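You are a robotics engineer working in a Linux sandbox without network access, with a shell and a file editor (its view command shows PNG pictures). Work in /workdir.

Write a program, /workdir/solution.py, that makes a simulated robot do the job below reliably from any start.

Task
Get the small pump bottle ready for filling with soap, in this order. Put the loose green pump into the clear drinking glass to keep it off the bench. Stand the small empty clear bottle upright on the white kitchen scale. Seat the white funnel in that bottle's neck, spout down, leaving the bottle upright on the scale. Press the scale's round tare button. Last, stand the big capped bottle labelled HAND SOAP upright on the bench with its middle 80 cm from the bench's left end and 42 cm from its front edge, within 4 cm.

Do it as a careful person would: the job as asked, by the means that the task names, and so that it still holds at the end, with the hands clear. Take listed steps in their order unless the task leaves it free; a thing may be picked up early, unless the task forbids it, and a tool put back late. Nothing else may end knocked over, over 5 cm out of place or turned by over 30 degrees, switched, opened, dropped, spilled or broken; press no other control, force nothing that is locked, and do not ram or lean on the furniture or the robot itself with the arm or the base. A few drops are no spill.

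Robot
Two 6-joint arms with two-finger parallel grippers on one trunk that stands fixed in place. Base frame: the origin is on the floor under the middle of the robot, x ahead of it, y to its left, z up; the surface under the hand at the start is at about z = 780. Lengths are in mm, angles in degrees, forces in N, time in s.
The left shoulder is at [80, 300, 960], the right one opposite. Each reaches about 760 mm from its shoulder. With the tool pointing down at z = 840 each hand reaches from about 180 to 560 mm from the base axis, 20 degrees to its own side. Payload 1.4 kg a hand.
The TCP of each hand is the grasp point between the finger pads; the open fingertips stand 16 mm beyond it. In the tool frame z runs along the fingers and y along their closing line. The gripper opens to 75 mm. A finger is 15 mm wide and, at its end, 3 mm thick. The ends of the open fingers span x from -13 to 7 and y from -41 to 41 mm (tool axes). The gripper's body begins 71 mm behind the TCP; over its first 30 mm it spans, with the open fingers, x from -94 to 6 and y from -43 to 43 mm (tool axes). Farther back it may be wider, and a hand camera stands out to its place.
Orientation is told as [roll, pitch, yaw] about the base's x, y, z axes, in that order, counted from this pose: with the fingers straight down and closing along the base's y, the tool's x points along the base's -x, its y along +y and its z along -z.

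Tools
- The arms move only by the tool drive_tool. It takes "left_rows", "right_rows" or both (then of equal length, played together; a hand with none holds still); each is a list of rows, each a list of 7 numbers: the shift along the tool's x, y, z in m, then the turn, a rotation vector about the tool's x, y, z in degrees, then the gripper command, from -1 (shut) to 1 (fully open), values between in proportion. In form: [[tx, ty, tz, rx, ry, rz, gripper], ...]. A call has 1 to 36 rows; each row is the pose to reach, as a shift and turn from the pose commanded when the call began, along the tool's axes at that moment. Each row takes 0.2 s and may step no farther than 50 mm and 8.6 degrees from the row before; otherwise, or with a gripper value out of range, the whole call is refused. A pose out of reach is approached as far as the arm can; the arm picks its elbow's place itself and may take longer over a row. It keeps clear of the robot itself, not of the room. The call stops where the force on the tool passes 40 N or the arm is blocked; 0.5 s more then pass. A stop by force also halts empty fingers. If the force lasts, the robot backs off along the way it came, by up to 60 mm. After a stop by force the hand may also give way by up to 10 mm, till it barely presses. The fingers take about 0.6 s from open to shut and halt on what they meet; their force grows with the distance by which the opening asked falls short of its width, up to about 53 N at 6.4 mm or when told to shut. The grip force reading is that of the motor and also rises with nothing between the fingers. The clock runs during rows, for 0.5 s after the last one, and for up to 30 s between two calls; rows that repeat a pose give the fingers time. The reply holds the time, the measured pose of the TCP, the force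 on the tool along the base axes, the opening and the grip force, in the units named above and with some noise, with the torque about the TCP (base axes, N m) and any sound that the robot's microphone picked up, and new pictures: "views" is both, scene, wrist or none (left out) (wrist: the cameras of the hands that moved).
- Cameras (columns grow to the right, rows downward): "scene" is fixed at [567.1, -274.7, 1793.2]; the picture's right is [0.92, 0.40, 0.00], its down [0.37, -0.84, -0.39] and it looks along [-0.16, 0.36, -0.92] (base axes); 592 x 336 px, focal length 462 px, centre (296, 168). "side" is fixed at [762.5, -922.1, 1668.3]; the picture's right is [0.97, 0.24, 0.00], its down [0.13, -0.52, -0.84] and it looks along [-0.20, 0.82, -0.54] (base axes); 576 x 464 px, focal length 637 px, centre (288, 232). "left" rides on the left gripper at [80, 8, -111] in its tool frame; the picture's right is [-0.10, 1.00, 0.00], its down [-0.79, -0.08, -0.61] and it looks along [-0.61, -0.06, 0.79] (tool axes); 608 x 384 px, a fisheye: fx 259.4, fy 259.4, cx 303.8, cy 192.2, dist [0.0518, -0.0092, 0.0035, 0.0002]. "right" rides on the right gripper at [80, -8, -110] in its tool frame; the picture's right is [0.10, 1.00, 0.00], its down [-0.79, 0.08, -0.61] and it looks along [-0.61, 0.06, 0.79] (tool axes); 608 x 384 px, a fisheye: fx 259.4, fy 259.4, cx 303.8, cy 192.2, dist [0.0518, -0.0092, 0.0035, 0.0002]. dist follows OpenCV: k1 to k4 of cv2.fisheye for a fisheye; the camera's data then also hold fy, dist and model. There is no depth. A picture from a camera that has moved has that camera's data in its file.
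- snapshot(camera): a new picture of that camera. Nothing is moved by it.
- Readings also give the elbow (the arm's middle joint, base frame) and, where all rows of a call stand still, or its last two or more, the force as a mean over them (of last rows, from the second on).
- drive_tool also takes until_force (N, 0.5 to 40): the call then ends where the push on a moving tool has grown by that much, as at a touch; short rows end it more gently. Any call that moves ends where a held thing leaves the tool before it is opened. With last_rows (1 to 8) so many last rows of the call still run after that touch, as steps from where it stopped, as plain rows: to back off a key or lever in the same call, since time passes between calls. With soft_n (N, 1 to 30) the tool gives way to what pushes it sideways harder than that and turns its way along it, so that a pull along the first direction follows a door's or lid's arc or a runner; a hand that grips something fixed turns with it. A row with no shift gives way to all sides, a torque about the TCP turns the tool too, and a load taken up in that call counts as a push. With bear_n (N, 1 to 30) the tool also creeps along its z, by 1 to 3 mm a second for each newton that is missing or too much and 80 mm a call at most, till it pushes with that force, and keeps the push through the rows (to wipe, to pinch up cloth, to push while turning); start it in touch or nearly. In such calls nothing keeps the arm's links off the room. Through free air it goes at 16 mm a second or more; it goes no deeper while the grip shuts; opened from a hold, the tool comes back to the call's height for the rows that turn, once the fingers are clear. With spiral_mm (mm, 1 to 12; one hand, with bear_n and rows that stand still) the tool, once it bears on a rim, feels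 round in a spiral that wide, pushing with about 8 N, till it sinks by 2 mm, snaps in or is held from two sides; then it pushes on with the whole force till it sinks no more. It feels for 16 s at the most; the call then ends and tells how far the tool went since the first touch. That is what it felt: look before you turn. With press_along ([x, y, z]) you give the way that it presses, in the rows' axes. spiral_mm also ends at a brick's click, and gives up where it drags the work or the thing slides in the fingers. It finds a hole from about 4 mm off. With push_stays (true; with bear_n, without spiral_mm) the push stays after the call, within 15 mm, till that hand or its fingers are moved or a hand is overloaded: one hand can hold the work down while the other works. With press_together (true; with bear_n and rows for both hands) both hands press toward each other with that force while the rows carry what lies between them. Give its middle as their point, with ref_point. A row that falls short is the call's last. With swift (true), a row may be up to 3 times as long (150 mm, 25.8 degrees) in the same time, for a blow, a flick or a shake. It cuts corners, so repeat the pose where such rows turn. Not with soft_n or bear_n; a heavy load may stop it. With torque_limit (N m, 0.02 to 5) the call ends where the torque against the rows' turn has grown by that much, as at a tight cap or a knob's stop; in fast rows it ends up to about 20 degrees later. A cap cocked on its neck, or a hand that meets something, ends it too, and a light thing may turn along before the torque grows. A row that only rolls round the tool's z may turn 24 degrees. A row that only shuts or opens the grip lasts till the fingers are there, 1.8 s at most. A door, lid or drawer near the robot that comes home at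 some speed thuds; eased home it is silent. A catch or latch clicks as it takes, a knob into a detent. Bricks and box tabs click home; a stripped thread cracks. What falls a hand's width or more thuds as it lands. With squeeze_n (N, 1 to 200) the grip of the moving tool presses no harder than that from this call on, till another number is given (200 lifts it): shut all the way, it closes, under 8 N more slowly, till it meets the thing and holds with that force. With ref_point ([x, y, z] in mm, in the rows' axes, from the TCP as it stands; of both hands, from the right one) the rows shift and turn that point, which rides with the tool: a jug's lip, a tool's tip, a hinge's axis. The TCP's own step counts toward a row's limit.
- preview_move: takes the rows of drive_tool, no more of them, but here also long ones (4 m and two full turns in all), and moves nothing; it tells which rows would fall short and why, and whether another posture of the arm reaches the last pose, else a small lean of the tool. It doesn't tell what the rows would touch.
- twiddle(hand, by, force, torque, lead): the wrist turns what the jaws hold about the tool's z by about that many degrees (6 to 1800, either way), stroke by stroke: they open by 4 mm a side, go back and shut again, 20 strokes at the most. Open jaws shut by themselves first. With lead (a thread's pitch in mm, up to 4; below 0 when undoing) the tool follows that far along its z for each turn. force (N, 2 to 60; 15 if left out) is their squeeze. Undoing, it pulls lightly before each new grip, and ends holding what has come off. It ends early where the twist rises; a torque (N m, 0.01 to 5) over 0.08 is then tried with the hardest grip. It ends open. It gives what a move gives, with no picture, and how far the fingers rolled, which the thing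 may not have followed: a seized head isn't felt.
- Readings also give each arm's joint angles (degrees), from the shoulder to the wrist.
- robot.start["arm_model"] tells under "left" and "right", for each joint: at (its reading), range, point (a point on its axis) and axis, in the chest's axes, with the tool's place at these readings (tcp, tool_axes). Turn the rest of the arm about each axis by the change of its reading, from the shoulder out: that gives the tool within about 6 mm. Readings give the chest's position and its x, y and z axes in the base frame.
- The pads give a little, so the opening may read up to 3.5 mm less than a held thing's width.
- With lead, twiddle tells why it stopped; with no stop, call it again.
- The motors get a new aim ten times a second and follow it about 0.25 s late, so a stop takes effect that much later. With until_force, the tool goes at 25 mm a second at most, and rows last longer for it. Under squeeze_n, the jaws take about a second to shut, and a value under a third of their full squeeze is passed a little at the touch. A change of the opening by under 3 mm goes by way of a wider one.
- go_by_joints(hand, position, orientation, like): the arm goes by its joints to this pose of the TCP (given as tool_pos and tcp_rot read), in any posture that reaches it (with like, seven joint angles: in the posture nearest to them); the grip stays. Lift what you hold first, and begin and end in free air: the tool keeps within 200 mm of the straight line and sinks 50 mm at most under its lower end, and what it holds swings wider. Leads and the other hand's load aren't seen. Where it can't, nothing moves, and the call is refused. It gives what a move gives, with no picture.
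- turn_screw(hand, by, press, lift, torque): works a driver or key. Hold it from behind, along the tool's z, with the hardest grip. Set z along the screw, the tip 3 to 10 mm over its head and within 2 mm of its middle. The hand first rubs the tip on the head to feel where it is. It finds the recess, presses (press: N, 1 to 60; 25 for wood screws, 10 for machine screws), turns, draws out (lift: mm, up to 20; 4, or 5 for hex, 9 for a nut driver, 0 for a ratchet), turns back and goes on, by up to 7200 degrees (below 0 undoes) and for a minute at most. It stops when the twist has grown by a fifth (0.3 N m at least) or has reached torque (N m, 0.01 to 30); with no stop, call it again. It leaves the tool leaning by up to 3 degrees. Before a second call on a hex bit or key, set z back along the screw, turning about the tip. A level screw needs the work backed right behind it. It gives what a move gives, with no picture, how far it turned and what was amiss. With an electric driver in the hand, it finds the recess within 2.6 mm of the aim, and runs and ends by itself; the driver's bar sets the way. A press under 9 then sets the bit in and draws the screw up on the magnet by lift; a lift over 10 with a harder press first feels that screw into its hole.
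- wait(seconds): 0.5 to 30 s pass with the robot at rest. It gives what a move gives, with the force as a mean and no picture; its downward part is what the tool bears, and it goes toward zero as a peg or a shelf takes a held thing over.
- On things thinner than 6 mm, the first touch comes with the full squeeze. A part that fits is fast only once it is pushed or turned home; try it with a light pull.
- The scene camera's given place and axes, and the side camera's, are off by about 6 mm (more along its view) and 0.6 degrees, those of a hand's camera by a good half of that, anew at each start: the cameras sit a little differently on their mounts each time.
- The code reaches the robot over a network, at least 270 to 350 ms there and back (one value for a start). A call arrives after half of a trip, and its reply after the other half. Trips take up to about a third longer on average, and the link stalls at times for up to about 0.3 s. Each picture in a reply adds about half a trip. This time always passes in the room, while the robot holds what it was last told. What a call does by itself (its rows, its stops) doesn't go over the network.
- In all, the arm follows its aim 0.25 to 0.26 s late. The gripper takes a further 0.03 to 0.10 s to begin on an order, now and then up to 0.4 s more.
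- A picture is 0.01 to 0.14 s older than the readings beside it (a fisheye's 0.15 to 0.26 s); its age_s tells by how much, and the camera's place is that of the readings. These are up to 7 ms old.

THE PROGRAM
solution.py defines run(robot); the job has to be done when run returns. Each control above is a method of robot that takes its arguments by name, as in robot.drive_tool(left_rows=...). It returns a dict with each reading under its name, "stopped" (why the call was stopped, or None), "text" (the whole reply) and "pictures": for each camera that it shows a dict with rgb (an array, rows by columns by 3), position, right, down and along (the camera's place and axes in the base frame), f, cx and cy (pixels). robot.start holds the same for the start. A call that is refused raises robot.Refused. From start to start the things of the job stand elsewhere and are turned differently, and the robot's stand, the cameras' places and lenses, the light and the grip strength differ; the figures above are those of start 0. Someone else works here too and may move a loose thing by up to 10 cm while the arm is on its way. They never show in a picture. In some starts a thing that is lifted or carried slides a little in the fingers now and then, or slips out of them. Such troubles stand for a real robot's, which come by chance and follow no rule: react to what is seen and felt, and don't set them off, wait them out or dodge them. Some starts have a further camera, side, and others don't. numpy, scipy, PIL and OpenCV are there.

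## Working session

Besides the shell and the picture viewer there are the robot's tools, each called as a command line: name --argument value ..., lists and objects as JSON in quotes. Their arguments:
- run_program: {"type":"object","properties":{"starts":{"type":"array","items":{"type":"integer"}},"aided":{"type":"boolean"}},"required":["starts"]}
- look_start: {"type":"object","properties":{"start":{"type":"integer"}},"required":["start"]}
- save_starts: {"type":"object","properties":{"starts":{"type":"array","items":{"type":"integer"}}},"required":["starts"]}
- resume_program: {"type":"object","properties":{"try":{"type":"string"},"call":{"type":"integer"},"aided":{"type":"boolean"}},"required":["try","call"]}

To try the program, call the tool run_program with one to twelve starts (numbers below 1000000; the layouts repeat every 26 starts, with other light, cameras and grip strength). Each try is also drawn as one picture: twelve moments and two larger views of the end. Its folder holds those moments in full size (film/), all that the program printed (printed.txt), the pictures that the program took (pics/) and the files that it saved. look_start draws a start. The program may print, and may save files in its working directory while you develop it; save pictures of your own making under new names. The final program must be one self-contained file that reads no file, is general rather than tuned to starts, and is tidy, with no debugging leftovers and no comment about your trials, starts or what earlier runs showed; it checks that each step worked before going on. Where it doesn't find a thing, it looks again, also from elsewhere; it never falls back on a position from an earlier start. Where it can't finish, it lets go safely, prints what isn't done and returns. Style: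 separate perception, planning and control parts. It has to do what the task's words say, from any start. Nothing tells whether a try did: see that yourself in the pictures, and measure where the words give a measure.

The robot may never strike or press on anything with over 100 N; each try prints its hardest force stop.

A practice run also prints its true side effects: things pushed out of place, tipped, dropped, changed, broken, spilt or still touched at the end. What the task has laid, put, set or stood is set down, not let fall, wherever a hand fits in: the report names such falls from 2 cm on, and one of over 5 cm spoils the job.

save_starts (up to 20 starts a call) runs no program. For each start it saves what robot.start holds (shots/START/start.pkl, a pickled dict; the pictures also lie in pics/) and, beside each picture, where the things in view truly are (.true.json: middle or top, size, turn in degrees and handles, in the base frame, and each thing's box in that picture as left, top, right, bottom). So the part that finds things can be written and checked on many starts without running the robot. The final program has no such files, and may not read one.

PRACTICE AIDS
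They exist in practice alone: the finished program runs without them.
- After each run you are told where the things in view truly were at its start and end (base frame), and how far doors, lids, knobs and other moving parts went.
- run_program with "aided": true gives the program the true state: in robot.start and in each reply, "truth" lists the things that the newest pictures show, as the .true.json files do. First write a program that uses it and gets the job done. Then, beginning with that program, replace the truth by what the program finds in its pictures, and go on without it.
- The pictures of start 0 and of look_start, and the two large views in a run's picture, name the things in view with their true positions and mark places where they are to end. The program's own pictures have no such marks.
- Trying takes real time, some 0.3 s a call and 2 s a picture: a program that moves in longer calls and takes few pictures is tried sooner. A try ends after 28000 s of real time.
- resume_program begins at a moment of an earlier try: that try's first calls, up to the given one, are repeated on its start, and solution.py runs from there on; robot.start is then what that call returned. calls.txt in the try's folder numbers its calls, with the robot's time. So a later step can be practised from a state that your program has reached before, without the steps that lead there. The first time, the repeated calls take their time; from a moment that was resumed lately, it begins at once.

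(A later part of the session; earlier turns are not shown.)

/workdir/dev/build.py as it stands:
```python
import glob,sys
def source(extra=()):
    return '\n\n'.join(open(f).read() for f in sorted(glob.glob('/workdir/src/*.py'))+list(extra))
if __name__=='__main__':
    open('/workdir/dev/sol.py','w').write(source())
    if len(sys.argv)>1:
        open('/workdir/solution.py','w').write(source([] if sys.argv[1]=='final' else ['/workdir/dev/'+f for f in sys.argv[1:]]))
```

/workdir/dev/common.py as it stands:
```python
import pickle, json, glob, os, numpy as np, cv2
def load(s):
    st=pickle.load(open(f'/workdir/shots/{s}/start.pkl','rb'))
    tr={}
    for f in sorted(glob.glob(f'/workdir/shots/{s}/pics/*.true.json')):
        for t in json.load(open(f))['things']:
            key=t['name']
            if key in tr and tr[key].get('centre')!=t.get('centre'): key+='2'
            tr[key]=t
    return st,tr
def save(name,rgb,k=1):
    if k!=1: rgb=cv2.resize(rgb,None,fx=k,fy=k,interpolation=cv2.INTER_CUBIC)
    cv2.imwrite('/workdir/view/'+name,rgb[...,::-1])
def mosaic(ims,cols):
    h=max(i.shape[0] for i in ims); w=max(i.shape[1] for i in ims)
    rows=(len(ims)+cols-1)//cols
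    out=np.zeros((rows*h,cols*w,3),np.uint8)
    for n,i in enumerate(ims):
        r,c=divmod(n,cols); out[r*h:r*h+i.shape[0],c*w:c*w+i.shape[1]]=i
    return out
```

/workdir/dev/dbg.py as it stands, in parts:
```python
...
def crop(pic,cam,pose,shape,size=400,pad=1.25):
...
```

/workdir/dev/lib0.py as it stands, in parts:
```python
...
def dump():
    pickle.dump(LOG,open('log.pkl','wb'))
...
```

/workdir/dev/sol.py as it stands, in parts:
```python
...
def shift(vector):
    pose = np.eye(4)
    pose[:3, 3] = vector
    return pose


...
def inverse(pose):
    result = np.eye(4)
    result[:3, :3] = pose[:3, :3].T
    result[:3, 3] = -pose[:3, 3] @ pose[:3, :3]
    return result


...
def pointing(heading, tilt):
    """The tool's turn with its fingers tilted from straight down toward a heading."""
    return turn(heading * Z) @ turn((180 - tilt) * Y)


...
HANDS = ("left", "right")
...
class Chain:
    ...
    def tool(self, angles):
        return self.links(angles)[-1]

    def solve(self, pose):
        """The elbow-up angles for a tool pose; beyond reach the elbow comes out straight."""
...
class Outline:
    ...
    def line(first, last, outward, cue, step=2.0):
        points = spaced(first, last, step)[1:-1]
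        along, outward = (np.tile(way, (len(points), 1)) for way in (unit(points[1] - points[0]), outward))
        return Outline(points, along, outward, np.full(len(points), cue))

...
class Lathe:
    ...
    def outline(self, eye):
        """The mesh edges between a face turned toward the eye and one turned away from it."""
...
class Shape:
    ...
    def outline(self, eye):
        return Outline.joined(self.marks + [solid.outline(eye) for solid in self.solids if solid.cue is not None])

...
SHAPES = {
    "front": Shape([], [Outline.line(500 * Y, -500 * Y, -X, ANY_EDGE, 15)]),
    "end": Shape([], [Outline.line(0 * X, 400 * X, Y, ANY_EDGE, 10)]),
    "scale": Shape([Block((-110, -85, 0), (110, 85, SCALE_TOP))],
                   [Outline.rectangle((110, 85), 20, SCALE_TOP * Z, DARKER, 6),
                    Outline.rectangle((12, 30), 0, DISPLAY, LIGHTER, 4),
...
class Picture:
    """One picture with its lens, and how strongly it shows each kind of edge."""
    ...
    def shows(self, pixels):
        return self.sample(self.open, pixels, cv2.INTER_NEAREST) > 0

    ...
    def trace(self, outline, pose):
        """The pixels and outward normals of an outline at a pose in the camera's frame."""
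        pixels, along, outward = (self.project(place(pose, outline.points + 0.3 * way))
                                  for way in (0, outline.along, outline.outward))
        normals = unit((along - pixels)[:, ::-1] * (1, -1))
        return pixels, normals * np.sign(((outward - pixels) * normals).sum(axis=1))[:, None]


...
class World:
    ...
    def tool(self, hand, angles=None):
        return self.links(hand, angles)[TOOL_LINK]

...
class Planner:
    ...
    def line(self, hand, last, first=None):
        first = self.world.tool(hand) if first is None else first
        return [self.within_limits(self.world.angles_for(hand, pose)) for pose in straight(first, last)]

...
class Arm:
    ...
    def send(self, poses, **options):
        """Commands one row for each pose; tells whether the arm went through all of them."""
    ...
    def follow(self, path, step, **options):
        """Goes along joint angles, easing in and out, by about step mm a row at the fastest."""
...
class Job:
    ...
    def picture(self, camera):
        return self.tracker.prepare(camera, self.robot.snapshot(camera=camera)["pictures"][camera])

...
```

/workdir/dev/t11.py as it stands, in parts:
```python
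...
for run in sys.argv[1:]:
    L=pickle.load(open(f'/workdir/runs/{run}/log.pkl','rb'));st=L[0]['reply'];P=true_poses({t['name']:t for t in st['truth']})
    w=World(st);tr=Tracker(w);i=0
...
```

```bash
cd /workdir/dev; cat > show.py <<'E'
from dbg import *
import sys
def loadrun(run): return pickle.load(open(glob.glob(f'/workdir/runs/*{run}')[0]+'/log.pkl','rb'))
def draw(log,look,name=None,size=360):
    i,c,cam,P,sup,op,tools=look;pic=Picture(c,log[i][2]['pictures'][c])
    if name: im=crop(pic,cam,P[name],SHAPES[name],size,1.5)
    else:
        im=pic.rgb.astype(np.uint8);pic.open=np.unpackbits(op)[:pic.open.size].reshape(pic.open.shape)
        for n,p in P.items():
            if n not in SHAPES: continue
            rel=inverse(cam)@p;px,_=pic.trace(SHAPES[n].outline(inverse(rel)[:3,3]),rel);px=px[pic.shows(px)];px=px[np.unique(px//5,axis=0,return_index=True)[1]].round().astype(int);im[px[:,1],px[:,0]]=(255,0,255)
        if c in HANDS: im=im[::-1,::-1].copy()
    cv2.putText(im,str(i),(4,16),0,.55,(255,255,0),1);return im
if __name__=='__main__':
    ims=[];name=None
    for a in sys.argv[1:]:
        if '_' in a: log,looks,_=loadrun(a)
        elif a.isdigit(): ims.append(draw(log,min(looks[::-1],key=lambda l:abs(l[0]-int(a))),name))
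        else: name=None if a=='all' else a
    save('a.png',mosaic(ims,min(len(ims),5 if max(i.shape[1] for i in ims)<400 else 3)))
E
sed -n '/PICK bottle/,/PICK funnel/p' ../runs/008_start0/trace.txt | cut -c1-170; sed -n '/PICK bottle/,/PICK soap/p' ../runs/008_start5/trace.txt | cut -c1-170
```

```text
 54 PICK bottle
 54 plan grasp ('bottle',) ('left', np.float64(3.7), 'tilt', 25)
 55   move left t 123.8 [184.5 -28.6 915.1] err [-2.8  1.4 -3.6] F [0.  0.7 1.8] w 75.1
 56   look left [-2.9 -1.3 -0.8] fro0.98 sca0.58 soa0.57 pum0.49 bot0.13 end0.81
 57   move left t 126.5 [201.8 -25.1 892.2] err [2.3 1.1 0.6] F [-1.4 -0.6  1.7] w 75.1
 58   move left t 128.1 [198.3 -26.6 891.9] err [-1.1 -0.3  0.4] F [ 2.6 -5.8  1.1] w 75.1
 59   move left t 129.8 [201.2 -28.6 893.3] err [ 1.9 -2.3  1.8] F [-1.   0.9  0.2] w 75.1
 60   move left t 131.4 [197.9 -24.7 890.6] err [-1.4  1.6 -0.9] F [ 2.2 -4.7  1.2] w 75.1
 61   move left t 133.0 [200.5 -27.2 892.4] err [ 1.1 -1.   0.9] F [-2.   3.5 -0.6] w 75.1
 62   look left [-0.6 -0.3 -0.8] fro0.98 sca0.70 soa0.62 pum0.49 bot0.18 end0.89
 63   move left t 136.1 [214.4 -15.2 848.2] err [-2.2  2.7 -2.8] F [-1.2 -0.2  2.5] w 75.1
 64   move left t 137.7 [218.3 -21.4 853.9] err [ 2.  -3.4  3.2] F [-2.1  3.3 -0.3] w 75.1
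 65   move left t 139.4 [214.2 -15.2 846.2] err [-2.1  2.8 -4.6] F [ 0.8 -0.8  1. ] w 75.1
 66   move left t 141.0 [220.9 -20.1 856.9] err [ 4.5 -2.1  6.1] F [-0.5 -0.9 -2.3] w 75.1
 67   move left t 142.6 [213.4 -15.6 845.7] err [-3.   2.3 -5.1] F [ 1.  -0.4  1.3] w 75.1
 68   look left [-0.   1.1 -0. ] fro0.30 sca0.74 soa0.56 bot0.17 end0.83
 69   move left t 144.9 [218.6 -23.  856.5] err [ 2.3 -4.7  5.7] F [ 1.  -2.6  0.3] w 75.1
 70   move left t 146.5 [213.6 -13.6 846. ] err [-2.6  4.7 -4.8] F [ 0.1 -1.8  0.8] w 75.1
 71   move left t 148.2 [218.1 -20.  853.1] err [ 1.9 -1.7  2.3] F [-2.   2.8 -0.5] w 75.1
 72   move left t 149.8 [214.2 -17.2 849.9] err [-2.1  1.1 -0.9] F [ 1.6  1.5 -1.7] w 75.1
 73   move left t 151.4 [218.9 -20.  852.5] err [ 2.6 -1.8  1.8] F [-2.1  4.2 -0.4] w 75.1
 74   grip (0,) w 0.0 0.1
 75   look left [ 0.8 -0.5 -0.9] fro0.27 sca0.46 pum0.95 gla0.84 bot0.14 end0.89 grip [  29.8    0.2   65.8   66.5 -141.8  -14.6]
 76   move left t 159.8 [219.8 -20.9 875.5] err [-0.1  0.4  1.1] F [ 0.5  0.3 -2.2] w 0.0
 77   look left [ 0.3  0.3 -0.4] fro0.82 sca0.51 pum0.64 fun0.55 gla0.73 bot0.09 end0.93 grip [  29.8    0.2   65.8   66.5 -141.8  -14.6]
 77 PUT_DOWN bottle left
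 79   move left t 171.3 [496.9 279.4 883.9] err [-1.9 -0.5 -4.1] F [-0.5  0.3  2.1] w 0.0
 80   look left [-0.2  1.3  0.6] sca0.92 soa0.71 fun0.54 bot0.06 grip [  29.8    0.2   65.8   66.5 -141.8  -14.6]
 81   move left t 173.6 [497.3 281.3 874.3] err [-1.7  0.2 -2.9] F [0.5 0.6 1.6] w 0.0
 82   move left t 175.2 [506.3 282.1 885.3] err [7.3 1.1 8. ] F [ 0.9 -0.2 -2.5] w 0.0
 83   move left t 177.0 [491.3 280.2 870.8] err [-7.8 -0.9 -6.5] F [1.2 0.4 1.7] w 0.0
 84   move left t 178.8 [508.5 282.1 887.6] err [ 9.5  1.  10.3] F [ 3.6 -0.9 -1.5] w 0.0
 85   move left t 180.7 [488.2 279.2 866.8] err [-10.9  -1.9 -10.5] F [0.1 0.5 2.4] w 0.0
 86   look left [0.1 0.9 0.1] sca0.91 soa0.68 fun0.52 bot0.06 grip [  29.8    0.2   65.8   66.5 -141.8  -14.6]
 87   move left t 183.8 [500.4 283.5 866.5] err [1.3 2.6 0.2] F [-3.6 -0.4  0. ] w 0.0
 88   look left [-0.4 -2.1  0.1] sca0.91 soa0.69 fun0.44 bot0.08 grip [  29.8    0.2   65.8   66.5 -141.8  -14.6]
 89   grip (75.0,) w 74.8 0.1
 90   look left [-0.  -0.2  0.1] sca0.91 fun0.42 bot0.13
 91   move left t 189.8 [474.5 286.2 941.4] err [5.4 2.8 7.2] F [ 0.4 -0.5 -2.6] w 74.8
 92   look left [-0.3  0.1 -0.4] sca0.94 soa0.76 fun0.57 bot0.10
 92 PICK funnel
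 54 PICK bottle
 54 plan grasp ('bottle',) ('left', np.float64(0.2), 'tilt', 35)
 55   move right t 120.6 [  76.9 -516.9 1034.3] err [ 0.8 -2.1 -1.1] F [ 0.7  0.  -2.4] w 49.8
 56   move left t 127.5 [445.8   6.6 908. ] err [-1.7 -0.1 -3.6] F [0.6 1.  1.8] w 75.0
 57   look left [ 0.3  0.4 -0.2] fro0.16 sca0.96 soa0.60 pum0.36 fun0.60 gla0.58 bot0.76
 58   move left t 130.3 [460.1  -7.3 890.4] err [ 2.2 -1.5  3.3] F [-3.7  2.7  0.4] w 75.0
 59   move left t 131.8 [455.2  -3.7 881.9] err [-2.7  2.1 -5.2] F [ 7.5 -3.8 -0.7] w 75.0
 60   move left t 133.4 [459.1  -6.  890.2] err [ 1.2 -0.2  3. ] F [-1.4  1.5 -2.2] w 75.0
 61   move left t 135.0 [457.3  -5.6 884.1] err [-0.6  0.3 -3.1] F [0.8 0.1 1.4] w 75.0
 62   move left t 136.6 [461.6  -6.4 894.9] err [ 3.6 -0.6  7.8] F [-1.3  1.1 -1.4] w 75.0
 63   look left [-1.5 -2.8 -0.8] fro0.19 sca0.96 soa0.67 pum0.44 fun0.56 gla0.58 bot0.79
 64   move left t 139.7 [473.4 -27.6 848.5] err [-0.1 -1.5 -1.8] F [-3.5  2.9  0.4] w 75.0
 65   move left t 141.3 [473.  -24.9 848.5] err [-0.3  1.6 -1.8] F [-4.4  3.5 -0.1] w 75.0
 66   move left t 142.8 [475.1 -28.1 851.9] err [ 1.8 -1.5  1.6] F [ 2.1 -1.3 -1. ] w 75.0
 67   move left t 144.4 [467.  -20.7 843.7] err [-6.3  5.9 -6.6] F [ 2.5 -1.7 -1. ] w 75.0
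 68   move left t 146.2 [477.2 -32.9 857.2] err [ 3.9 -6.3  6.9] F [-1.7  0.7  0.3] w 75.0
 69   look left [0.9 0.5 0.3] fro0.13 sca0.95 soa0.58 pum0.01 fun0.51 gla0.66 bot0.72
 70   move left t 148.7 [467.4 -18.6 840.2] err [ -5.8   7.9 -10. ] F [-0.2 -0.2  1.3] w 75.0
 71   move left t 150.4 [478.9 -34.1 862.4] err [ 5.7 -7.6 12.2] F [ 3.1 -1.2 -0.9] w 75.0
 72   move left t 152.2 [470.  -21.5 842. ] err [-3.3  5.  -8.3] F [-0.3 -0.2  1.5] w 75.0
 73   move left t 154.0 [477.9 -31.7 857.1] err [ 4.6 -5.2  6.8] F [ 3.  -1.9 -3.2] w 75.0
 74   move left t 155.6 [468.5 -22.  845.9] err [-4.7  4.5 -4.3] F [ 4.  -3.1  0.1] w 75.0
 75   grip (0,) w 37.2 17.1
 76   look left [-0.5 -1.8  0.3] fro0.23 sca0.96 soa0.59 pum0.37 fun0.60 gla0.67 bot0.87 grip [ 28.6   0.7  60.7 171.4  -2.  -51.9]
 77   move left t 162.0 [470.1 -21.8 868.5] err [ 2.5 -0.9  1.5] F [-0.7 -0.6 -3.2] w 37.2
 78   look left [-0.4 -0.6 -1.1] fro0.18 sca0.95 soa0.59 pum0.32 fun0.65 gla0.52 bot0.79 grip [ 28.5   0.4  61.2 171.7  -1.6 -50.9]
 78 PUT_DOWN bottle left
 79   move left t 166.2 [423.7 143.7 877.8] err [-3.   2.3 -4.6] F [ 5.7 -2.5  0. ] w 37.2
 80   look left [-1.7  0.7  0.1] sca0.81 soa0.47 pum0.01 fun0.59 bot0.49 grip [ 28.1   0.6  61.9 171.3  -1.6 -53. ]
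 81   move left t 168.6 [423.6 141.9 869.7] err [-0.9  0.8 -2.6] F [-1.2  1.5  1.2] w 37.2
 82   move left t 170.1 [424.8 140.8 875. ] err [ 0.3 -0.4  2.7] F [ 2.8 -1.  -1.3] w 37.2
 83   move left t 171.7 [428.2 140.9 874.2] err [ 3.7 -0.2  1.9] F [-3.2  1.6  1.8] w 37.2
 84   move left t 173.3 [418.6 139.6 870. ] err [-5.8 -1.6 -2.3] F [ 3.4 -1.2 -1.3] w 37.2
 85   move left t 174.9 [430.9 141.  875.7] err [ 6.4 -0.2  3.4] F [-2.7  0.2  0.2] w 37.2
 86   look left [-0.4 -0.4  0.3] sca0.80 soa0.47 fun0.60 bot0.51 grip [ 28.    0.8  62.2 171.2  -1.7 -53.1]
 87   move left t 178.1 [423.7 140.4 863.4] err [-0.3 -0.9  1.9] F [0.2 1.7 3.2] w 37.2
 88   look left [1.2 1.8 0.2] sca0.78 soa0.46 fun0.56 bot0.47 grip [ 28.    0.8  62.3 171.3  -1.5 -53.1]
 89   grip (75.0,) w 75.0 0.1
 90   look left [-4.5  0.9 -0.3] sca0.80 soa0.53 pum0.00 fun0.57 bot0.49
 91   move left t 184.2 [381.  160.3 927.2] err [-0.6 -0.1  1.9] F [ 1.4 -0.2 -1.6] w 75.0
 92   look left [-1.  -0.1 -0.9] sca0.83 soa0.47 pum0.59 fun0.59 gla0.74 bot0.44
 92 PICK funnel
 92 plan grasp ('funnel',) ('left', np.float64(0.1), 'tilt', 35)
 93   move left t 188.7 [448.4 -90.4 906.5] err [-0.9  1.6 -5.1] F [ 1.8 -1.4  1.5] w 75.0
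 94   look left [0.6 0.1 0.6] soa0.62 pum0.01 fun0.64
 95   move left t 191.2 [ 464.3 -104.9  891.3] err [ 3.1 -1.7  4.8] F [-4.7  4.9 -1.8] w 75.0
 96   move left t 192.8 [ 456.7 -100.   878.7] err [-4.6  3.1 -7.9] F [-1.   1.6  0. ] w 75.0
 97   move left t 194.4 [ 467.1 -106.7  896.3] err [ 5.9 -3.6  9.7] F [ 4.6 -4.7  0.2] w 75.0
 98   move left t 196.2 [452.7 -98.9 873.9] err [ -8.5   4.2 -12.7] F [-0.7  0.9  0.3] w 75.0
 99   move left t 198.0 [ 466.7 -106.1  897.5] err [ 5.4 -3.  10.8] F [-4.8  5.   0.2] w 75.0
100   look left [-1.1 -2.  -0.1] soa0.63 fun0.68
101   move left t 201.2 [ 481.2 -120.8  853. ] err [ 1.5 -0.6  3.3] F [-5.3  3.3  0.3] w 75.0
102   move left t 202.7 [ 477.6 -121.6  848. ] err [-2.1 -1.3 -1.8] F [ 0.9 -1.3  1.1] w 75.0
103   move left t 204.3 [ 478.  -116.6  842.5] err [-1.7  3.7 -7.3] F [-0.8 -0.2 -0.8] w 75.0
104   move left t 205.9 [ 481.  -122.   857.9] err [ 1.4 -1.6  8.1] F [-2.3  2.9 -1.5] w 75.0
105   move left t 207.5 [ 477.8 -117.2  840.4] err [-1.8  3.2 -9.4] F [ 1.4 -1.4  1.7] w 75.0
106   look left [ 0.  -0.6  1.2] soa0.59 fun0.73
107   move left t 209.7 [ 480.7 -124.9  853.5] err [ 1.6 -4.   3.9] F [ 2.6 -2.1  1.3] w 75.0
108   move left t 211.2 [ 477.2 -117.4  844.2] err [-1.9  3.5 -5.5] F [ 6.6 -5.1 -1. ] w 75.0
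109   move left t 212.8 [ 478.2 -122.9  851.7] err [-0.9 -1.9  1.9] F [-3.8  4.7 -1. ] w 75.0
110   move left t 214.4 [ 484.1 -122.   858.5] err [ 5.  -1.   8.8] F [-4.2  3.4 -0.1] w 75.0
111   move left t 216.2 [ 473.9 -118.8  836. ] err [ -5.2   2.2 -13.8] F [ 2.3 -3.1  0.8] w 75.0
112   grip (0,) w 62.5 14.3
113   look left [ 0.5  0.8 -0.2] soa0.55 fun0.81 grip [  24.5    1.1   53.7  -57.6 -137.4   17.7]
114   move left t 221.2 [ 475.2 -121.5  869.4] err [ 1.6 -2.   9.6] F [ 1.6 -1.1 -1.6] w 62.5
115   look left [ 0.3  0.7 -0.4] soa0.57 fun0.77 grip [  24.5    1.1   54.4  -57.6 -137.4   17.8]
115 PUT_DOWN funnel left
116   move left t 227.9 [429.9 141.7 996.4] err [-1.4  1.8 -4.3] F [ 3.3 -1.7  1.6] w 62.5
117   look left [-0.3 -0.3 -0.3] sca0.83 soa0.68 pum0.49 fun0.72 bot0.43 grip [  23.9    1.    54.4  -57.6 -137.6   17.9]
118   move left t 230.1 [429.9 139.4 991. ] err [-1.  -1.  -1.1] F [ 3.7 -1.5  1.7] w 62.5
119   move left t 231.7 [434.5 140.8 996.3] err [3.5 0.4 4.2] F [-3.7  1.  -1.5] w 62.5
120   move left t 233.3 [427.6 141.3 989.4] err [-3.3  0.9 -2.7] F [ 1.4  0.3 -1. ] w 62.5
121   move left t 234.8 [433.7 139.9 993.1] err [ 2.8 -0.5  1. ] F [ 0.  -0.3  0.7] w 62.5
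122   move left t 236.4 [427.2 139.4 991.4] err [-3.7 -1.  -0.7] F [ 5.1 -1.9  1.6] w 62.5
123   look left [ 0.4  1.2 -0.2] sca0.87 soa0.64 pum0.46 fun0.68 bot0.45 grip [  24.2    1.1   54.3  -57.6 -137.6   18. ]
124   move left t 239.0 [443.6 136.2 983.6] err [12.6 -3.9 14.4] F [-0.2 -0.4  4.9] w 62.5
125   move left t 241.0 [434.9 137.3 970.5] err [ 3.9 -2.9  1.3] F [ 1.6 -0.9  5.5] w 62.0
126   move left t 242.6 [430.8 142.3 970.9] err [-0.2  2.2  1.7] F [ 3.5 -2.8  3.9] w 62.0
127   move left t 244.2 [432.5 139.8 970.6] err [ 1.5 -0.4  1.5] F [-2.4  2.3  1.7] w 62.0
128   move left t 245.8 [430.9 141.9 970.7] err [-0.1  1.7  1.5] F [ 3.2 -1.7  4. ] w 62.0
129   look left [-0.3 -0.9  0.6] sca0.93 soa0.50 pum0.33 fun0.29 bot0.28 grip [  24.2    1.2   54.3  -57.6 -137.6   18. ]
130   move left t 248.2 [440.3 133.6 969.3] err [ 9.3 -6.6 12.2] F [-2.3  1.9  7.7] w 62.0
131   move left t 250.0 [445.4 134.7 968. ] err [14.4 -5.6 10.9] F [-3.3  0.6  8.5] w 62.0
132   move left t 252.0 [447.6 131.9 967. ] err [16.6 -8.3  9.8] F [-1.5  0.9  8.8] w 61.8
133   move left t 254.0 [451.6 132.4 966. ] err [20.5 -7.9  8.8] F [ 1.2 -1.6  9.4] w 61.8
134   move left t 256.1 [445.5 135.1 967.4] err [14.5 -5.2 10.3] F [ 2.  -0.2  6.6] w 61.8
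135   look left [1.1 0.3 1.5] sca0.89 soa0.66 fun0.32 bot0.21 grip [  24.2    1.1   54.3  -57.6 -137.6   18. ]
136   move left t 259.9 [433.8 139.8 939.6] err [  3.   -0.5 -10.1] F [ 2.1 -1.   7.8] w 59.0
137   look left [0.4 1.1 0.5] sca0.87 soa0.39 pum0.00 fun0.24 bot0.26 grip [  24.2    1.2   54.3  -57.6 -137.6   18. ]
138 TEXT None ['heard: thud, thud']
138   grip (75.0,) w 75.0 0.1
139   look left [-0.6  0.  -1.1] sca0.85 soa0.66 pum0.52 fun0.17 gla0.60 bot0.08
140   move left t 265.7 [360.3 171.2 955. ] err [-17.7   8.3 -25.3] F [ 0.3 -0.1 -2.7] w 75.0
141   look left [-0.7 -0.9 -0.7] sca0.85 soa0.61 pum0.53 fun0.18 gla0.81 bot0.06
141 TARE
141 plan press () ('left', np.float64(0.0), 'tilt', 30)
142   move left t 269.3 [323.5  85.4 862.3] err [-2.4  2.  -4.7] F [0.1 0.  1.8] w 75.0
143   look left [ 0.4 -0.4 -0.6] fro0.75 sca0.74 soa0.43 pum0.69 fun0.11 gla0.64 bot0.06
144   move left t 272.0 [325.2  82.8 835.1] err [-0.4 -0.7 -1.8] F [-1.2  2.3  0.3] w 51.0
145   move left t 273.8 [330.6  80.7 845.2] err [ 5.  -2.8  8.4] F [ 2.9 -4.  -2. ] w 24.0
146   move left t 275.5 [319.6  87.5 828.2] err [-6.   4.  -8.6] F [-1.6  0.3  2.5] w 0.0
147   move left t 277.3 [329.3  81.1 844.5] err [ 3.6 -2.5  7.8] F [-0.8 -0.8 -1.8] w 0.0
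148   move left t 278.9 [322.   86.6 829.2] err [-3.6  3.  -7.5] F [-0.5  0.3  2.4] w 0.0
149   look left [ 0.6  0.1 -0.7] fro0.66 sca0.76 soa0.46 pum0.52 fun0.07 gla0.51 bot0.06
150   move left t 281.2 [324.8  84.1 823.3] err [-0.9  0.5  0.5] F [0.7 0.2 1.9] w 0.0
151   move left t 282.8 [332.2  80.8 826.9] err [ 6.5 -2.8  4.3] F [-3.2  1.5  0.4] w 0.0
152   move left t 284.4 [321.7  85.7 822.1] err [-3.9  2.1 -0.5] F [ 2.3  0.2 -1.4] w 0.0
153   move left t 285.9 [329.7  82.2 822.9] err [ 4.1 -1.4  0.2] F [-3.8  1.5  0.1] w 0.0
154   move left t 287.5 [321.7  84.2 822.9] err [-4.   0.5  0.3] F [ 5.1 -1.3 -0.8] w 0.0
155   look left [ 0.6  0.9 -1. ] fro0.58 sca0.75 soa0.49 pum0.56 fun0.06 gla0.75 bot0.05
156 TEXT None ['heard: click']
156   move left t 290.2 [328.7  82.7 817.4] err [ 2.9 -1.1  0.6] F [-1.9  1.1  0.9] w 0.0
157   look left [-0.9 -1.1  0.1] fro0.56 sca0.73 soa0.48 pum0.50 fun0.08 gla0.68 bot0.06
158 TEXT None ['heard: click']
158   move left t 292.7 [327.8  82.4 814.5] err [ 2.1 -1.6  1.1] F [-2.1 -0.8  4.1] w 0.0
159   look left [ 0.2 -0.4  0.4] fro0.57 sca0.72 soa0.51 pum0.52 fun0.05 gla0.57 bot0.05
160   move left t 295.2 [327.   80.7 814.6] err [ 1.2 -3.5  4.2] F [-2.9  2.7  7.9] w 0.0
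161   look left [0.7 1.  0.2] fro0.60 sca0.69 soa0.55 pum0.48 fun0.06 gla0.54 bot0.07
162   move left t 298.0 [327.8  81.6 814.5] err [ 1.9 -2.8  8.2] F [-2.8  2.7 11.4] w 0.0
163   look left [0.1 0.3 0.1] fro0.58 sca0.70 soa0.53 pum0.55 fun0.07 gla0.62 bot0.05
164   move left t 301.2 [329.1  83.8 868.8] err [ 3.3 -0.8  2.6] F [-0.3 -0.5 -2.6] w 0.0
165   move left t 302.8 [322.2  85.2 863.8] err [-3.7  0.7 -2.4] F [ 2.7 -1.6 -0.3] w 0.0
166   move left t 304.4 [329.7  83.8 865.9] err [ 3.8 -0.7 -0.3] F [-3.1  0.7 -0.4] w 0.0
167   move left t 306.2 [323.5  86.2 865.3] err [-2.4  1.7 -0.9] F [ 3.4 -1.5 -0.5] w 0.0
168   move left t 307.8 [328.2  84.  867.8] err [ 2.3 -0.5  1.5] F [-1.5  1.7 -1.4] w 0.0
169   look left [-0.9  0.4 -0.4] fro0.76 sca0.80 soa0.60 pum0.50 fun0.16 gla0.67 bot0.07
169 PICK soap
```

```bash
cd /workdir/dev; grep find ../runs/008_start*/trace.txt | cut -c12-170; cat > t20.py <<'E'
from show import *
np.set_printoptions(precision=2)
for run in ('008_start0','008_start4','008_start5'):
    log,looks,moves=loadrun(run)
    for h in HANDS:
        M=[m for m in moves if m[0]==h and m[6]!='soap'];b,want,cmd,q=(np.array([m[i] for m in M]) for i in(1,2,3,4));lag=cmd-q;d=q-b
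        print(run,h)
        for nm,sel in (('big+',d>3),('small+',(d>.12)&(d<3)),('small-',(d<-.12)&(d>-3)),('big-',d<-3)):
            print('  %7s'%nm,*['%5.2f±%.2f'%(np.median(lag[sel[:,j],j]),1.48*np.median(abs(lag[sel[:,j],j]-np.median(lag[sel[:,j],j])))) for j in range(6)])
for m in moves[38:56]: print(m[4]-m[1],m[3]-m[4])
E
python t20.py
```

```text
_start0/trace.txt:  3   find front scene 0.64[220.  -3.] 0.38[190.   4.] 0.24[ 0. -1.] 0.22[243.  -4.]
_start0/trace.txt:  3   find scale scene 0.78[478. 267.] 0.31[510. 267.] 0.25[446. 267.] 0.25[612. 508.]
_start0/trace.txt:  3   find soap scene 0.56[697. 129.]
_start0/trace.txt:  3   find pump scene 0.78[417. -47.] 0.60[414. -80.]
_start0/trace.txt:  3   find funnel scene 0.59[605. -13.] 0.35[ 218. -201.] 0.30[219. 136.] 0.29[219. -28.]
_start0/trace.txt:  3   find glass scene 0.90[283.  96.] 0.38[224. 459.] 0.33[896. 151.] 0.31[704.  64.]
_start0/trace.txt:  3   find bottle scene 0.30[218. -29.] 0.26[ 218. -187.] 0.22[544. 124.] 0.22[ 218. -235.]
_start0/trace.txt:  7   find end left 0.80[217. 799.] 0.34[215. 821.] 0.23[ 215. 1238.] 0.19[221. 753.]
_start4/trace.txt:  3   find front scene 0.78[219.   0.] 0.27[187.   4.] 0.19[251.  -1.] 0.17[159.  -1.]
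_start4/trace.txt:  3   find scale scene 0.70[480.  79.] 0.28[514.  79.] 0.24[610. 329.] 0.23[710. 434.]
_start4/trace.txt:  3   find soap scene 0.66[719. -80.] 0.10[422. 565.] 0.08[449. 567.] 0.08[429. 596.]
_start4/trace.txt:  3   find pump scene 0.83[ 421. -244.] 0.67[ 412. -276.]
_start4/trace.txt:  3   find funnel scene 0.75[ 574. -229.] 0.42[ 556. -501.] 0.40[ 525. -643.] 0.36[ 603. -544.]
_start4/trace.txt:  3   find glass scene 0.86[ 316. -104.] 0.47[883. -19.] 0.41[884. -41.] 0.35[ 299. -128.]
_start4/trace.txt:  3   find bottle scene 0.41[573. -65.] 0.28[553. -69.] 0.25[ 601. -525.] 0.21[ 565. -547.]
_start4/trace.txt:  7   find end left 0.67[220. 598.] 0.30[221. 656.] 0.28[ 212. 1185.] 0.27[ 212. 1213.]
_start5/trace.txt:  3   find front scene 0.80[158.   4.] 0.29[183.   1.] 0.27[135.  -4.] 0.18[100.  -1.]
_start5/trace.txt:  3   find scale scene 0.60[426. 121.] 0.25[458. 121.] 0.23[392. 121.] 0.22[532. 464.]
_start5/trace.txt:  3   find soap scene 0.62[659. -49.] 0.11[373. 172.] 0.10[446. 616.] 0.09[355. 191.]
_start5/trace.txt:  3   find pump scene 0.84[ 367. -193.] 0.68[ 359. -227.] 0.31[824. 336.] 0.29[853. 324.]
_start5/trace.txt:  3   find funnel scene 0.83[ 492. -137.] 0.58[ 480. -585.] 0.52[ 510. -447.] 0.40[ 521. -497.]
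_start5/trace.txt:  3   find glass scene 0.84[ 275. -129.] 0.40[802. 309.] 0.27[ 489. -136.] 0.27[ 610. -680.]
_start5/trace.txt:  3   find bottle scene 0.48[482. -43.] 0.29[ 542. -473.] 0.27[160. 419.] 0.24[ 508. -619.]
_start5/trace.txt:  7   find end left 0.80[160. 652.] 0.38[152. 675.] 0.24[ 155. 1099.] 0.19[154. 603.]
008_start0 left
     big+  0.13±0.17  0.55±0.16  0.35±0.25  0.01±0.55  0.36±0.18  0.19±0.35
   small+  0.12±0.08  0.49±0.19  0.42±0.27  0.05±0.34  0.23±0.22  0.16±0.24
   small- -0.27±0.09 -0.80±0.24 -0.29±0.39 -0.31±0.37 -0.29±0.17 -0.19±0.17
     big- -0.18±0.06 -0.52±0.29 -0.01±0.53 -0.48±0.23 -0.14±0.00 -0.08±0.14
008_start0 right
     big+  0.00±0.00  0.61±0.00  0.32±0.22  0.47±0.00   nan±nan   nan±nan
   small+   nan±nan   nan±nan   nan±nan   nan±nan -0.57±0.00 -0.40±0.01
   small-   nan±nan   nan±nan   nan±nan   nan±nan -0.28±0.00 -0.04±0.00
     big- -0.65±0.37 -0.26±0.34 -0.42±0.00 -0.36±0.04   nan±nan   nan±nan
008_start4 left
     big+  0.19±0.22  0.65±0.58  0.46±0.13  0.43±0.26   nan±nan  0.26±0.09
   small+  0.17±0.06  0.48±0.09  0.11±0.29  0.19±0.27  0.15±0.13  0.14±0.12
   small- -0.25±0.06 -0.86±0.13 -0.44±0.12 -0.16±0.28 -0.14±0.23 -0.25±0.13
     big- -0.22±0.08 -0.41±0.29 -0.50±0.68 -0.08±0.29  0.40±0.35 -0.29±0.07
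008_start4 right
     big+  0.19±0.07  0.54±0.27  0.36±0.23  0.40±0.38 -0.41±0.15  0.03±0.10
   small+  0.16±0.08  0.46±0.11  0.29±0.32  0.23±0.31  0.16±0.12  0.06±0.26
   small- -0.23±0.06 -0.89±0.25 -0.47±0.22 -0.29±0.39 -0.23±0.15 -0.23±0.14
     big- -0.39±0.15 -0.38±0.49 -0.56±0.29 -0.36±0.23 -0.28±0.18 -0.43±0.00
008_start5 left
     big+  0.19±0.41  0.62±0.23  0.40±0.45  0.21±0.27  0.01±0.00 -0.26±0.00
   small+  0.12±0.13  0.54±0.29  0.33±0.49  0.28±0.34  0.09±0.18  0.15±0.18
   small- -0.26±0.10 -0.76±0.43 -0.35±0.45 -0.14±0.28 -0.21±0.21 -0.19±0.14
     big- -0.29±0.15 -0.67±0.13  0.08±0.53 -0.30±0.60 -0.08±0.00  0.04±0.40
008_start5 right
     big+  0.17±0.04  0.57±0.48  0.30±0.24  0.33±0.34  0.06±0.00  0.14±0.38
   small+  0.24±0.13  0.52±0.22  0.24±0.27  0.15±0.29  0.18±0.18  0.20±0.30
   small- -0.20±0.10 -0.67±0.28 -0.32±0.18 -0.41±0.23 -0.22±0.12 -0.23±0.18
     big- -0.48±0.37 -0.38±0.55 -0.62±0.54 -0.41±0.42 -0.25±0.08 -0.44±0.30
[-0.48  4.75 -3.11 -2.48 -0.43 -1.27] [-0.15  0.61 -0.3  -0.58 -0.19 -0.24]
[-0.02 -0.09  1.77 -0.72  0.02  0.41] [-0.14 -0.72  0.24 -0.09  0.17  0.33]
[ 0.14 -0.01 -1.67  1.03  0.35  0.22] [-0.23 -0.2  -0.76  0.27  0.09 -0.01]
[-0.18  0.09  1.23 -1.23 -0.45 -0.53] [-0.23  0.39  0.22  0.05 -0.27 -0.26]
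[ 0.27 -0.06 -2.31  2.01  0.29  0.31] [ 0.02 -0.7   0.3  -0.4   0.21  0.23]
[-1.07  7.86 -2.4  -5.67 -0.83 -0.89] [-0.24  0.62 -0.31 -0.24 -0.1  -0.18]
[ 0.37  0.17 -0.56  1.16  0.55  0.04] [ 0.15  0.46 -0.35  0.51  0.25  0.18]
[-0.26 -0.09 -0.36 -0.36 -0.26  0.44] [-0.4  -1.2  -0.03 -0.2  -0.35  0.03]
[ 0.07 -0.36  1.84  0.45 -0.31 -0.47] [-0.02 -0.91  0.05  0.43 -0.03 -0.3 ]
[-0.14  0.3  -2.56 -0.66  0.91  0.06] [-0.2   0.69 -0.51 -0.07 -0.04  0.04]
[ 0.24  0.26  2.18  1.19 -0.96 -0.17] [ 0.12  0.47 -0.11  0.19 -0.11 -0.19]
[-0.33 -0.59 -2.57 -1.03  0.89  0.07] [-0.32 -0.76 -0.35 -0.35  0.09 -0.14]
[ 0.3   0.74  2.19  0.47 -0.7  -0.07] [ 0.14  0.48  0.43  0.42 -0.23 -0.15]
[-0.32 -0.27 -2.12 -0.19  0.16 -0.17] [-0.29 -1.21  0.12 -0.33  0.48  0.17]
[ 0.33 -0.5   2.69  0.01  0.41  0.59] [ 0.15 -0.81  0.32  0.05  0.18  0.26]
[ 0.09 -1.5  -2.9   4.13 -0.58  0.19] [ 0.13 -1.12 -0.46  0.21 -0.23  0.31]
[ 13.07 -25.87  36.61 -10.25  -9.32 -14.76] [ 0.26 -0.79  0.1  -0.17 -0.08 -0.23]
[-0.26  0.72  1.61 -3.32  0.04  0.19] [-0.43  0.2   0.64 -1.05 -0.2  -0.03]
numpy/_core/fromnumeric.py:3860: RuntimeWarning: Mean of empty slice.
  return _methods._mean(a, axis=axis, dtype=dtype,
numpy/_core/_methods.py:144: RuntimeWarning: invalid value encountered in scalar divide
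  ret = ret.dtype.type(ret / rcount)
```

```bash
cd /workdir/dev; cat > x1.py <<'E'
import pickle
def run(robot):
    job=Job(robot);w=job.world;out=[]
    for h in ('right',):
        arm=job.arms[h];c=arm.chain
        arm.follow(job.planner.line(h,shift((520,-300,1020))@pointing(0,45)),30)
        q0=c.solve(arm.commanded)
        for j in range(5):
            for d in np.r_[np.arange(0,2.01,.15),np.arange(1.8,-1.3,-.15)]:
                q=q0.copy();q[j]+=d;arm.send([c.tool(q)]*2);out.append((j,q,w.angles[h]))
            q0=q
    pickle.dump(out,open('x.pkl','wb'))
E
python build.py x1.py
```

```text
(no output)
```

run_program --starts '[0]' --aided true

```text
start 0: the program ran to its end; ended at 217 s after 176 calls; force stops 0; side effects: none; picture: runs/009_start0/film.png
truly, at the start (base frame, mm): green pump middle [420.0, 15.0, 794.0], turned 0.0 degrees; tumbler middle [283.0, 107.0, 826.0], turned -18.0 degrees; clear bottle middle [546.0, 134.0, 844.0], turned 62.0 degrees; kitchen scale pan top [498.0, 280.0, 798.0], turned -90.0 degrees; small funnel middle [607.0, -4.0, 816.0], turned -61.0 degrees; kitchen scale tare button middle [394.0, 225.0, 799.0], slid to -0.0 (shut 0.0, open 2.0); soap refill bottle middle [701.0, 139.0, 868.0], turned -89.0 degrees; bench top [730.0, 0.0, 780.0], turned -90.0 degrees; kitchen scale middle [480.0, 280.0, 789.0], turned -90.0 degrees; mug middle [570.0, -340.0, 827.0], turned -115.0 degrees; mug middle [550.0, -490.0, 827.0], turned -75.0 degrees; green pump head middle [415.0, -70.0, 792.0], slid to -0.0 (shut 0.0, open 11.0); refill bottle cap middle [701.0, 139.0, 950.0], turned -89.0 degrees; teaspoon middle [760.0, -330.0, 787.0], turned -6.0 degrees; face cloth middle [651.0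, 599.0, 783.0], its own corners [[488.0, 749.0, 783.0], [501.0, 447.0, 783.0], [805.0, 455.0, 783.0], [791.0, 757.0, 783.0]], 100% lying open; night light middle [562.0, -666.0, 800.0], turned 110.0 degrees
truly, at the end (base frame, mm): green pump middle [420.0, 15.0, 794.0], turned 0.0 degrees; tumbler middle [283.0, 107.0, 826.0], turned -18.0 degrees; clear bottle middle [546.0, 134.0, 844.0], turned 62.0 degrees; kitchen scale pan top [498.0, 280.0, 798.0], turned -90.0 degrees; small funnel middle [607.0, -4.0, 816.0], turned -61.0 degrees; kitchen scale tare button middle [394.0, 225.0, 799.0], slid to -0.0 (shut 0.0, open 2.0); soap refill bottle middle [701.0, 139.0, 868.0], turned -89.0 degrees; bench top [730.0, 0.0, 780.0], turned -90.0 degrees; kitchen scale middle [480.0, 280.0, 789.0], turned -90.0 degrees; mug middle [570.0, -340.0, 827.0], turned -115.0 degrees; mug middle [550.0, -490.0, 827.0], turned -75.0 degrees; refill bottle cap middle [701.0, 139.0, 950.0], turned -89.0 degrees; green pump head middle [415.0, -70.0, 792.0], slid to -0.0 (shut 0.0, open 11.0); kettle lid middle [801.0, -535.0, 995.0], turned to -0.0 degrees (shut 0.0, open 82.0); teaspoon middle [760.0, -330.0, 787.0], turned -6.0 degrees; face cloth middle [651.0, 599.0, 783.0], its own corners [[488.0, 749.0, 783.0], [501.0, 447.0, 783.0], [805.0, 455.0, 783.0], [791.0, 757.0, 783.0]], 100% lying open
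truly, parts that move: kitchen scale tare button slides from 0 (shut) to 2 (open) mm: -0 at the start, -0 to -0 on the way, -0 at the end; green pump head slides from 0 (shut) to 11 (open) mm: -0 at the start, -0 to -0 on the way, -0 at the end; kettle lid turns from 0 (shut) to 82 (open) degrees: -0 at the start, -0 to -0 on the way, -0 at the end; kettle switch turns from 0 (shut) to 14 (open) degrees: 0 at the start, 0 to 0 on the way, 0 at the end
```

```bash
cd /workdir/dev; python - <<'E'
import pickle,glob,numpy as np
np.set_printoptions(suppress=True,precision=2,linewidth=300)
O=pickle.load(open(sorted(glob.glob('../runs/*/x.pkl'))[-1],'rb'))
for j in range(5):
    c=np.array([o[1] for o in O if o[0]==j]);q=np.array([o[2] for o in O if o[0]==j])
    print(j,(100*(c-q)[:,j]).round().astype(int),np.ptp(q,axis=0))
E
```

```text
0 [  7  19  22  31  13   9  21  13  26  31  27  23  17   5  -7 -18 -15 -24 -17 -23 -17 -15 -21 -17 -30 -23 -12 -13 -23 -17 -10 -11 -17 -22 -24] [2.86 0.44 0.45 0.53 0.51 0.37]
1 [-30 -15   0  16  31  44  58  73  76  88  48  54  69  55  38  30  15  -4 -11 -28 -49 -64 -61 -76 -85 -63 -75 -86 -63 -78 -85 -70 -80 -95 -65] [0.22 1.97 0.48 0.67 0.19 0.21]
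2 [  9  22  25  22  39  40  33  14  30  40  55  45  45  38  18  -9  -3 -13 -26 -32 -12 -12 -27 -37 -24 -39 -38  -9   2 -23 -33 -41  11 -17 -32] [0.16 0.34 2.75 0.52 0.19 0.13]
3 [-23 -19 -30   0  13 -63 -31 -16  -5 -16  -3  12  -8   4 -25 -25 -53 -70 -88 -15 -30 -45 -62  -8 -40 -57 -59 -41 -56 -71 -86 -27 -43 -60 -75] [0.17 0.28 0.57 2.55 0.17 0.11]
4 [ -2  13  -9   9  21  36   1  16   4  18  25  40  20  35  20   5 -10  -4 -18 -33 -19 -34 -55 -41 -59 -56 -72 -55 -70 -34 -48 -43 -58 -56 -44] [0.17 0.16 0.26 0.2  2.36 0.16]
```

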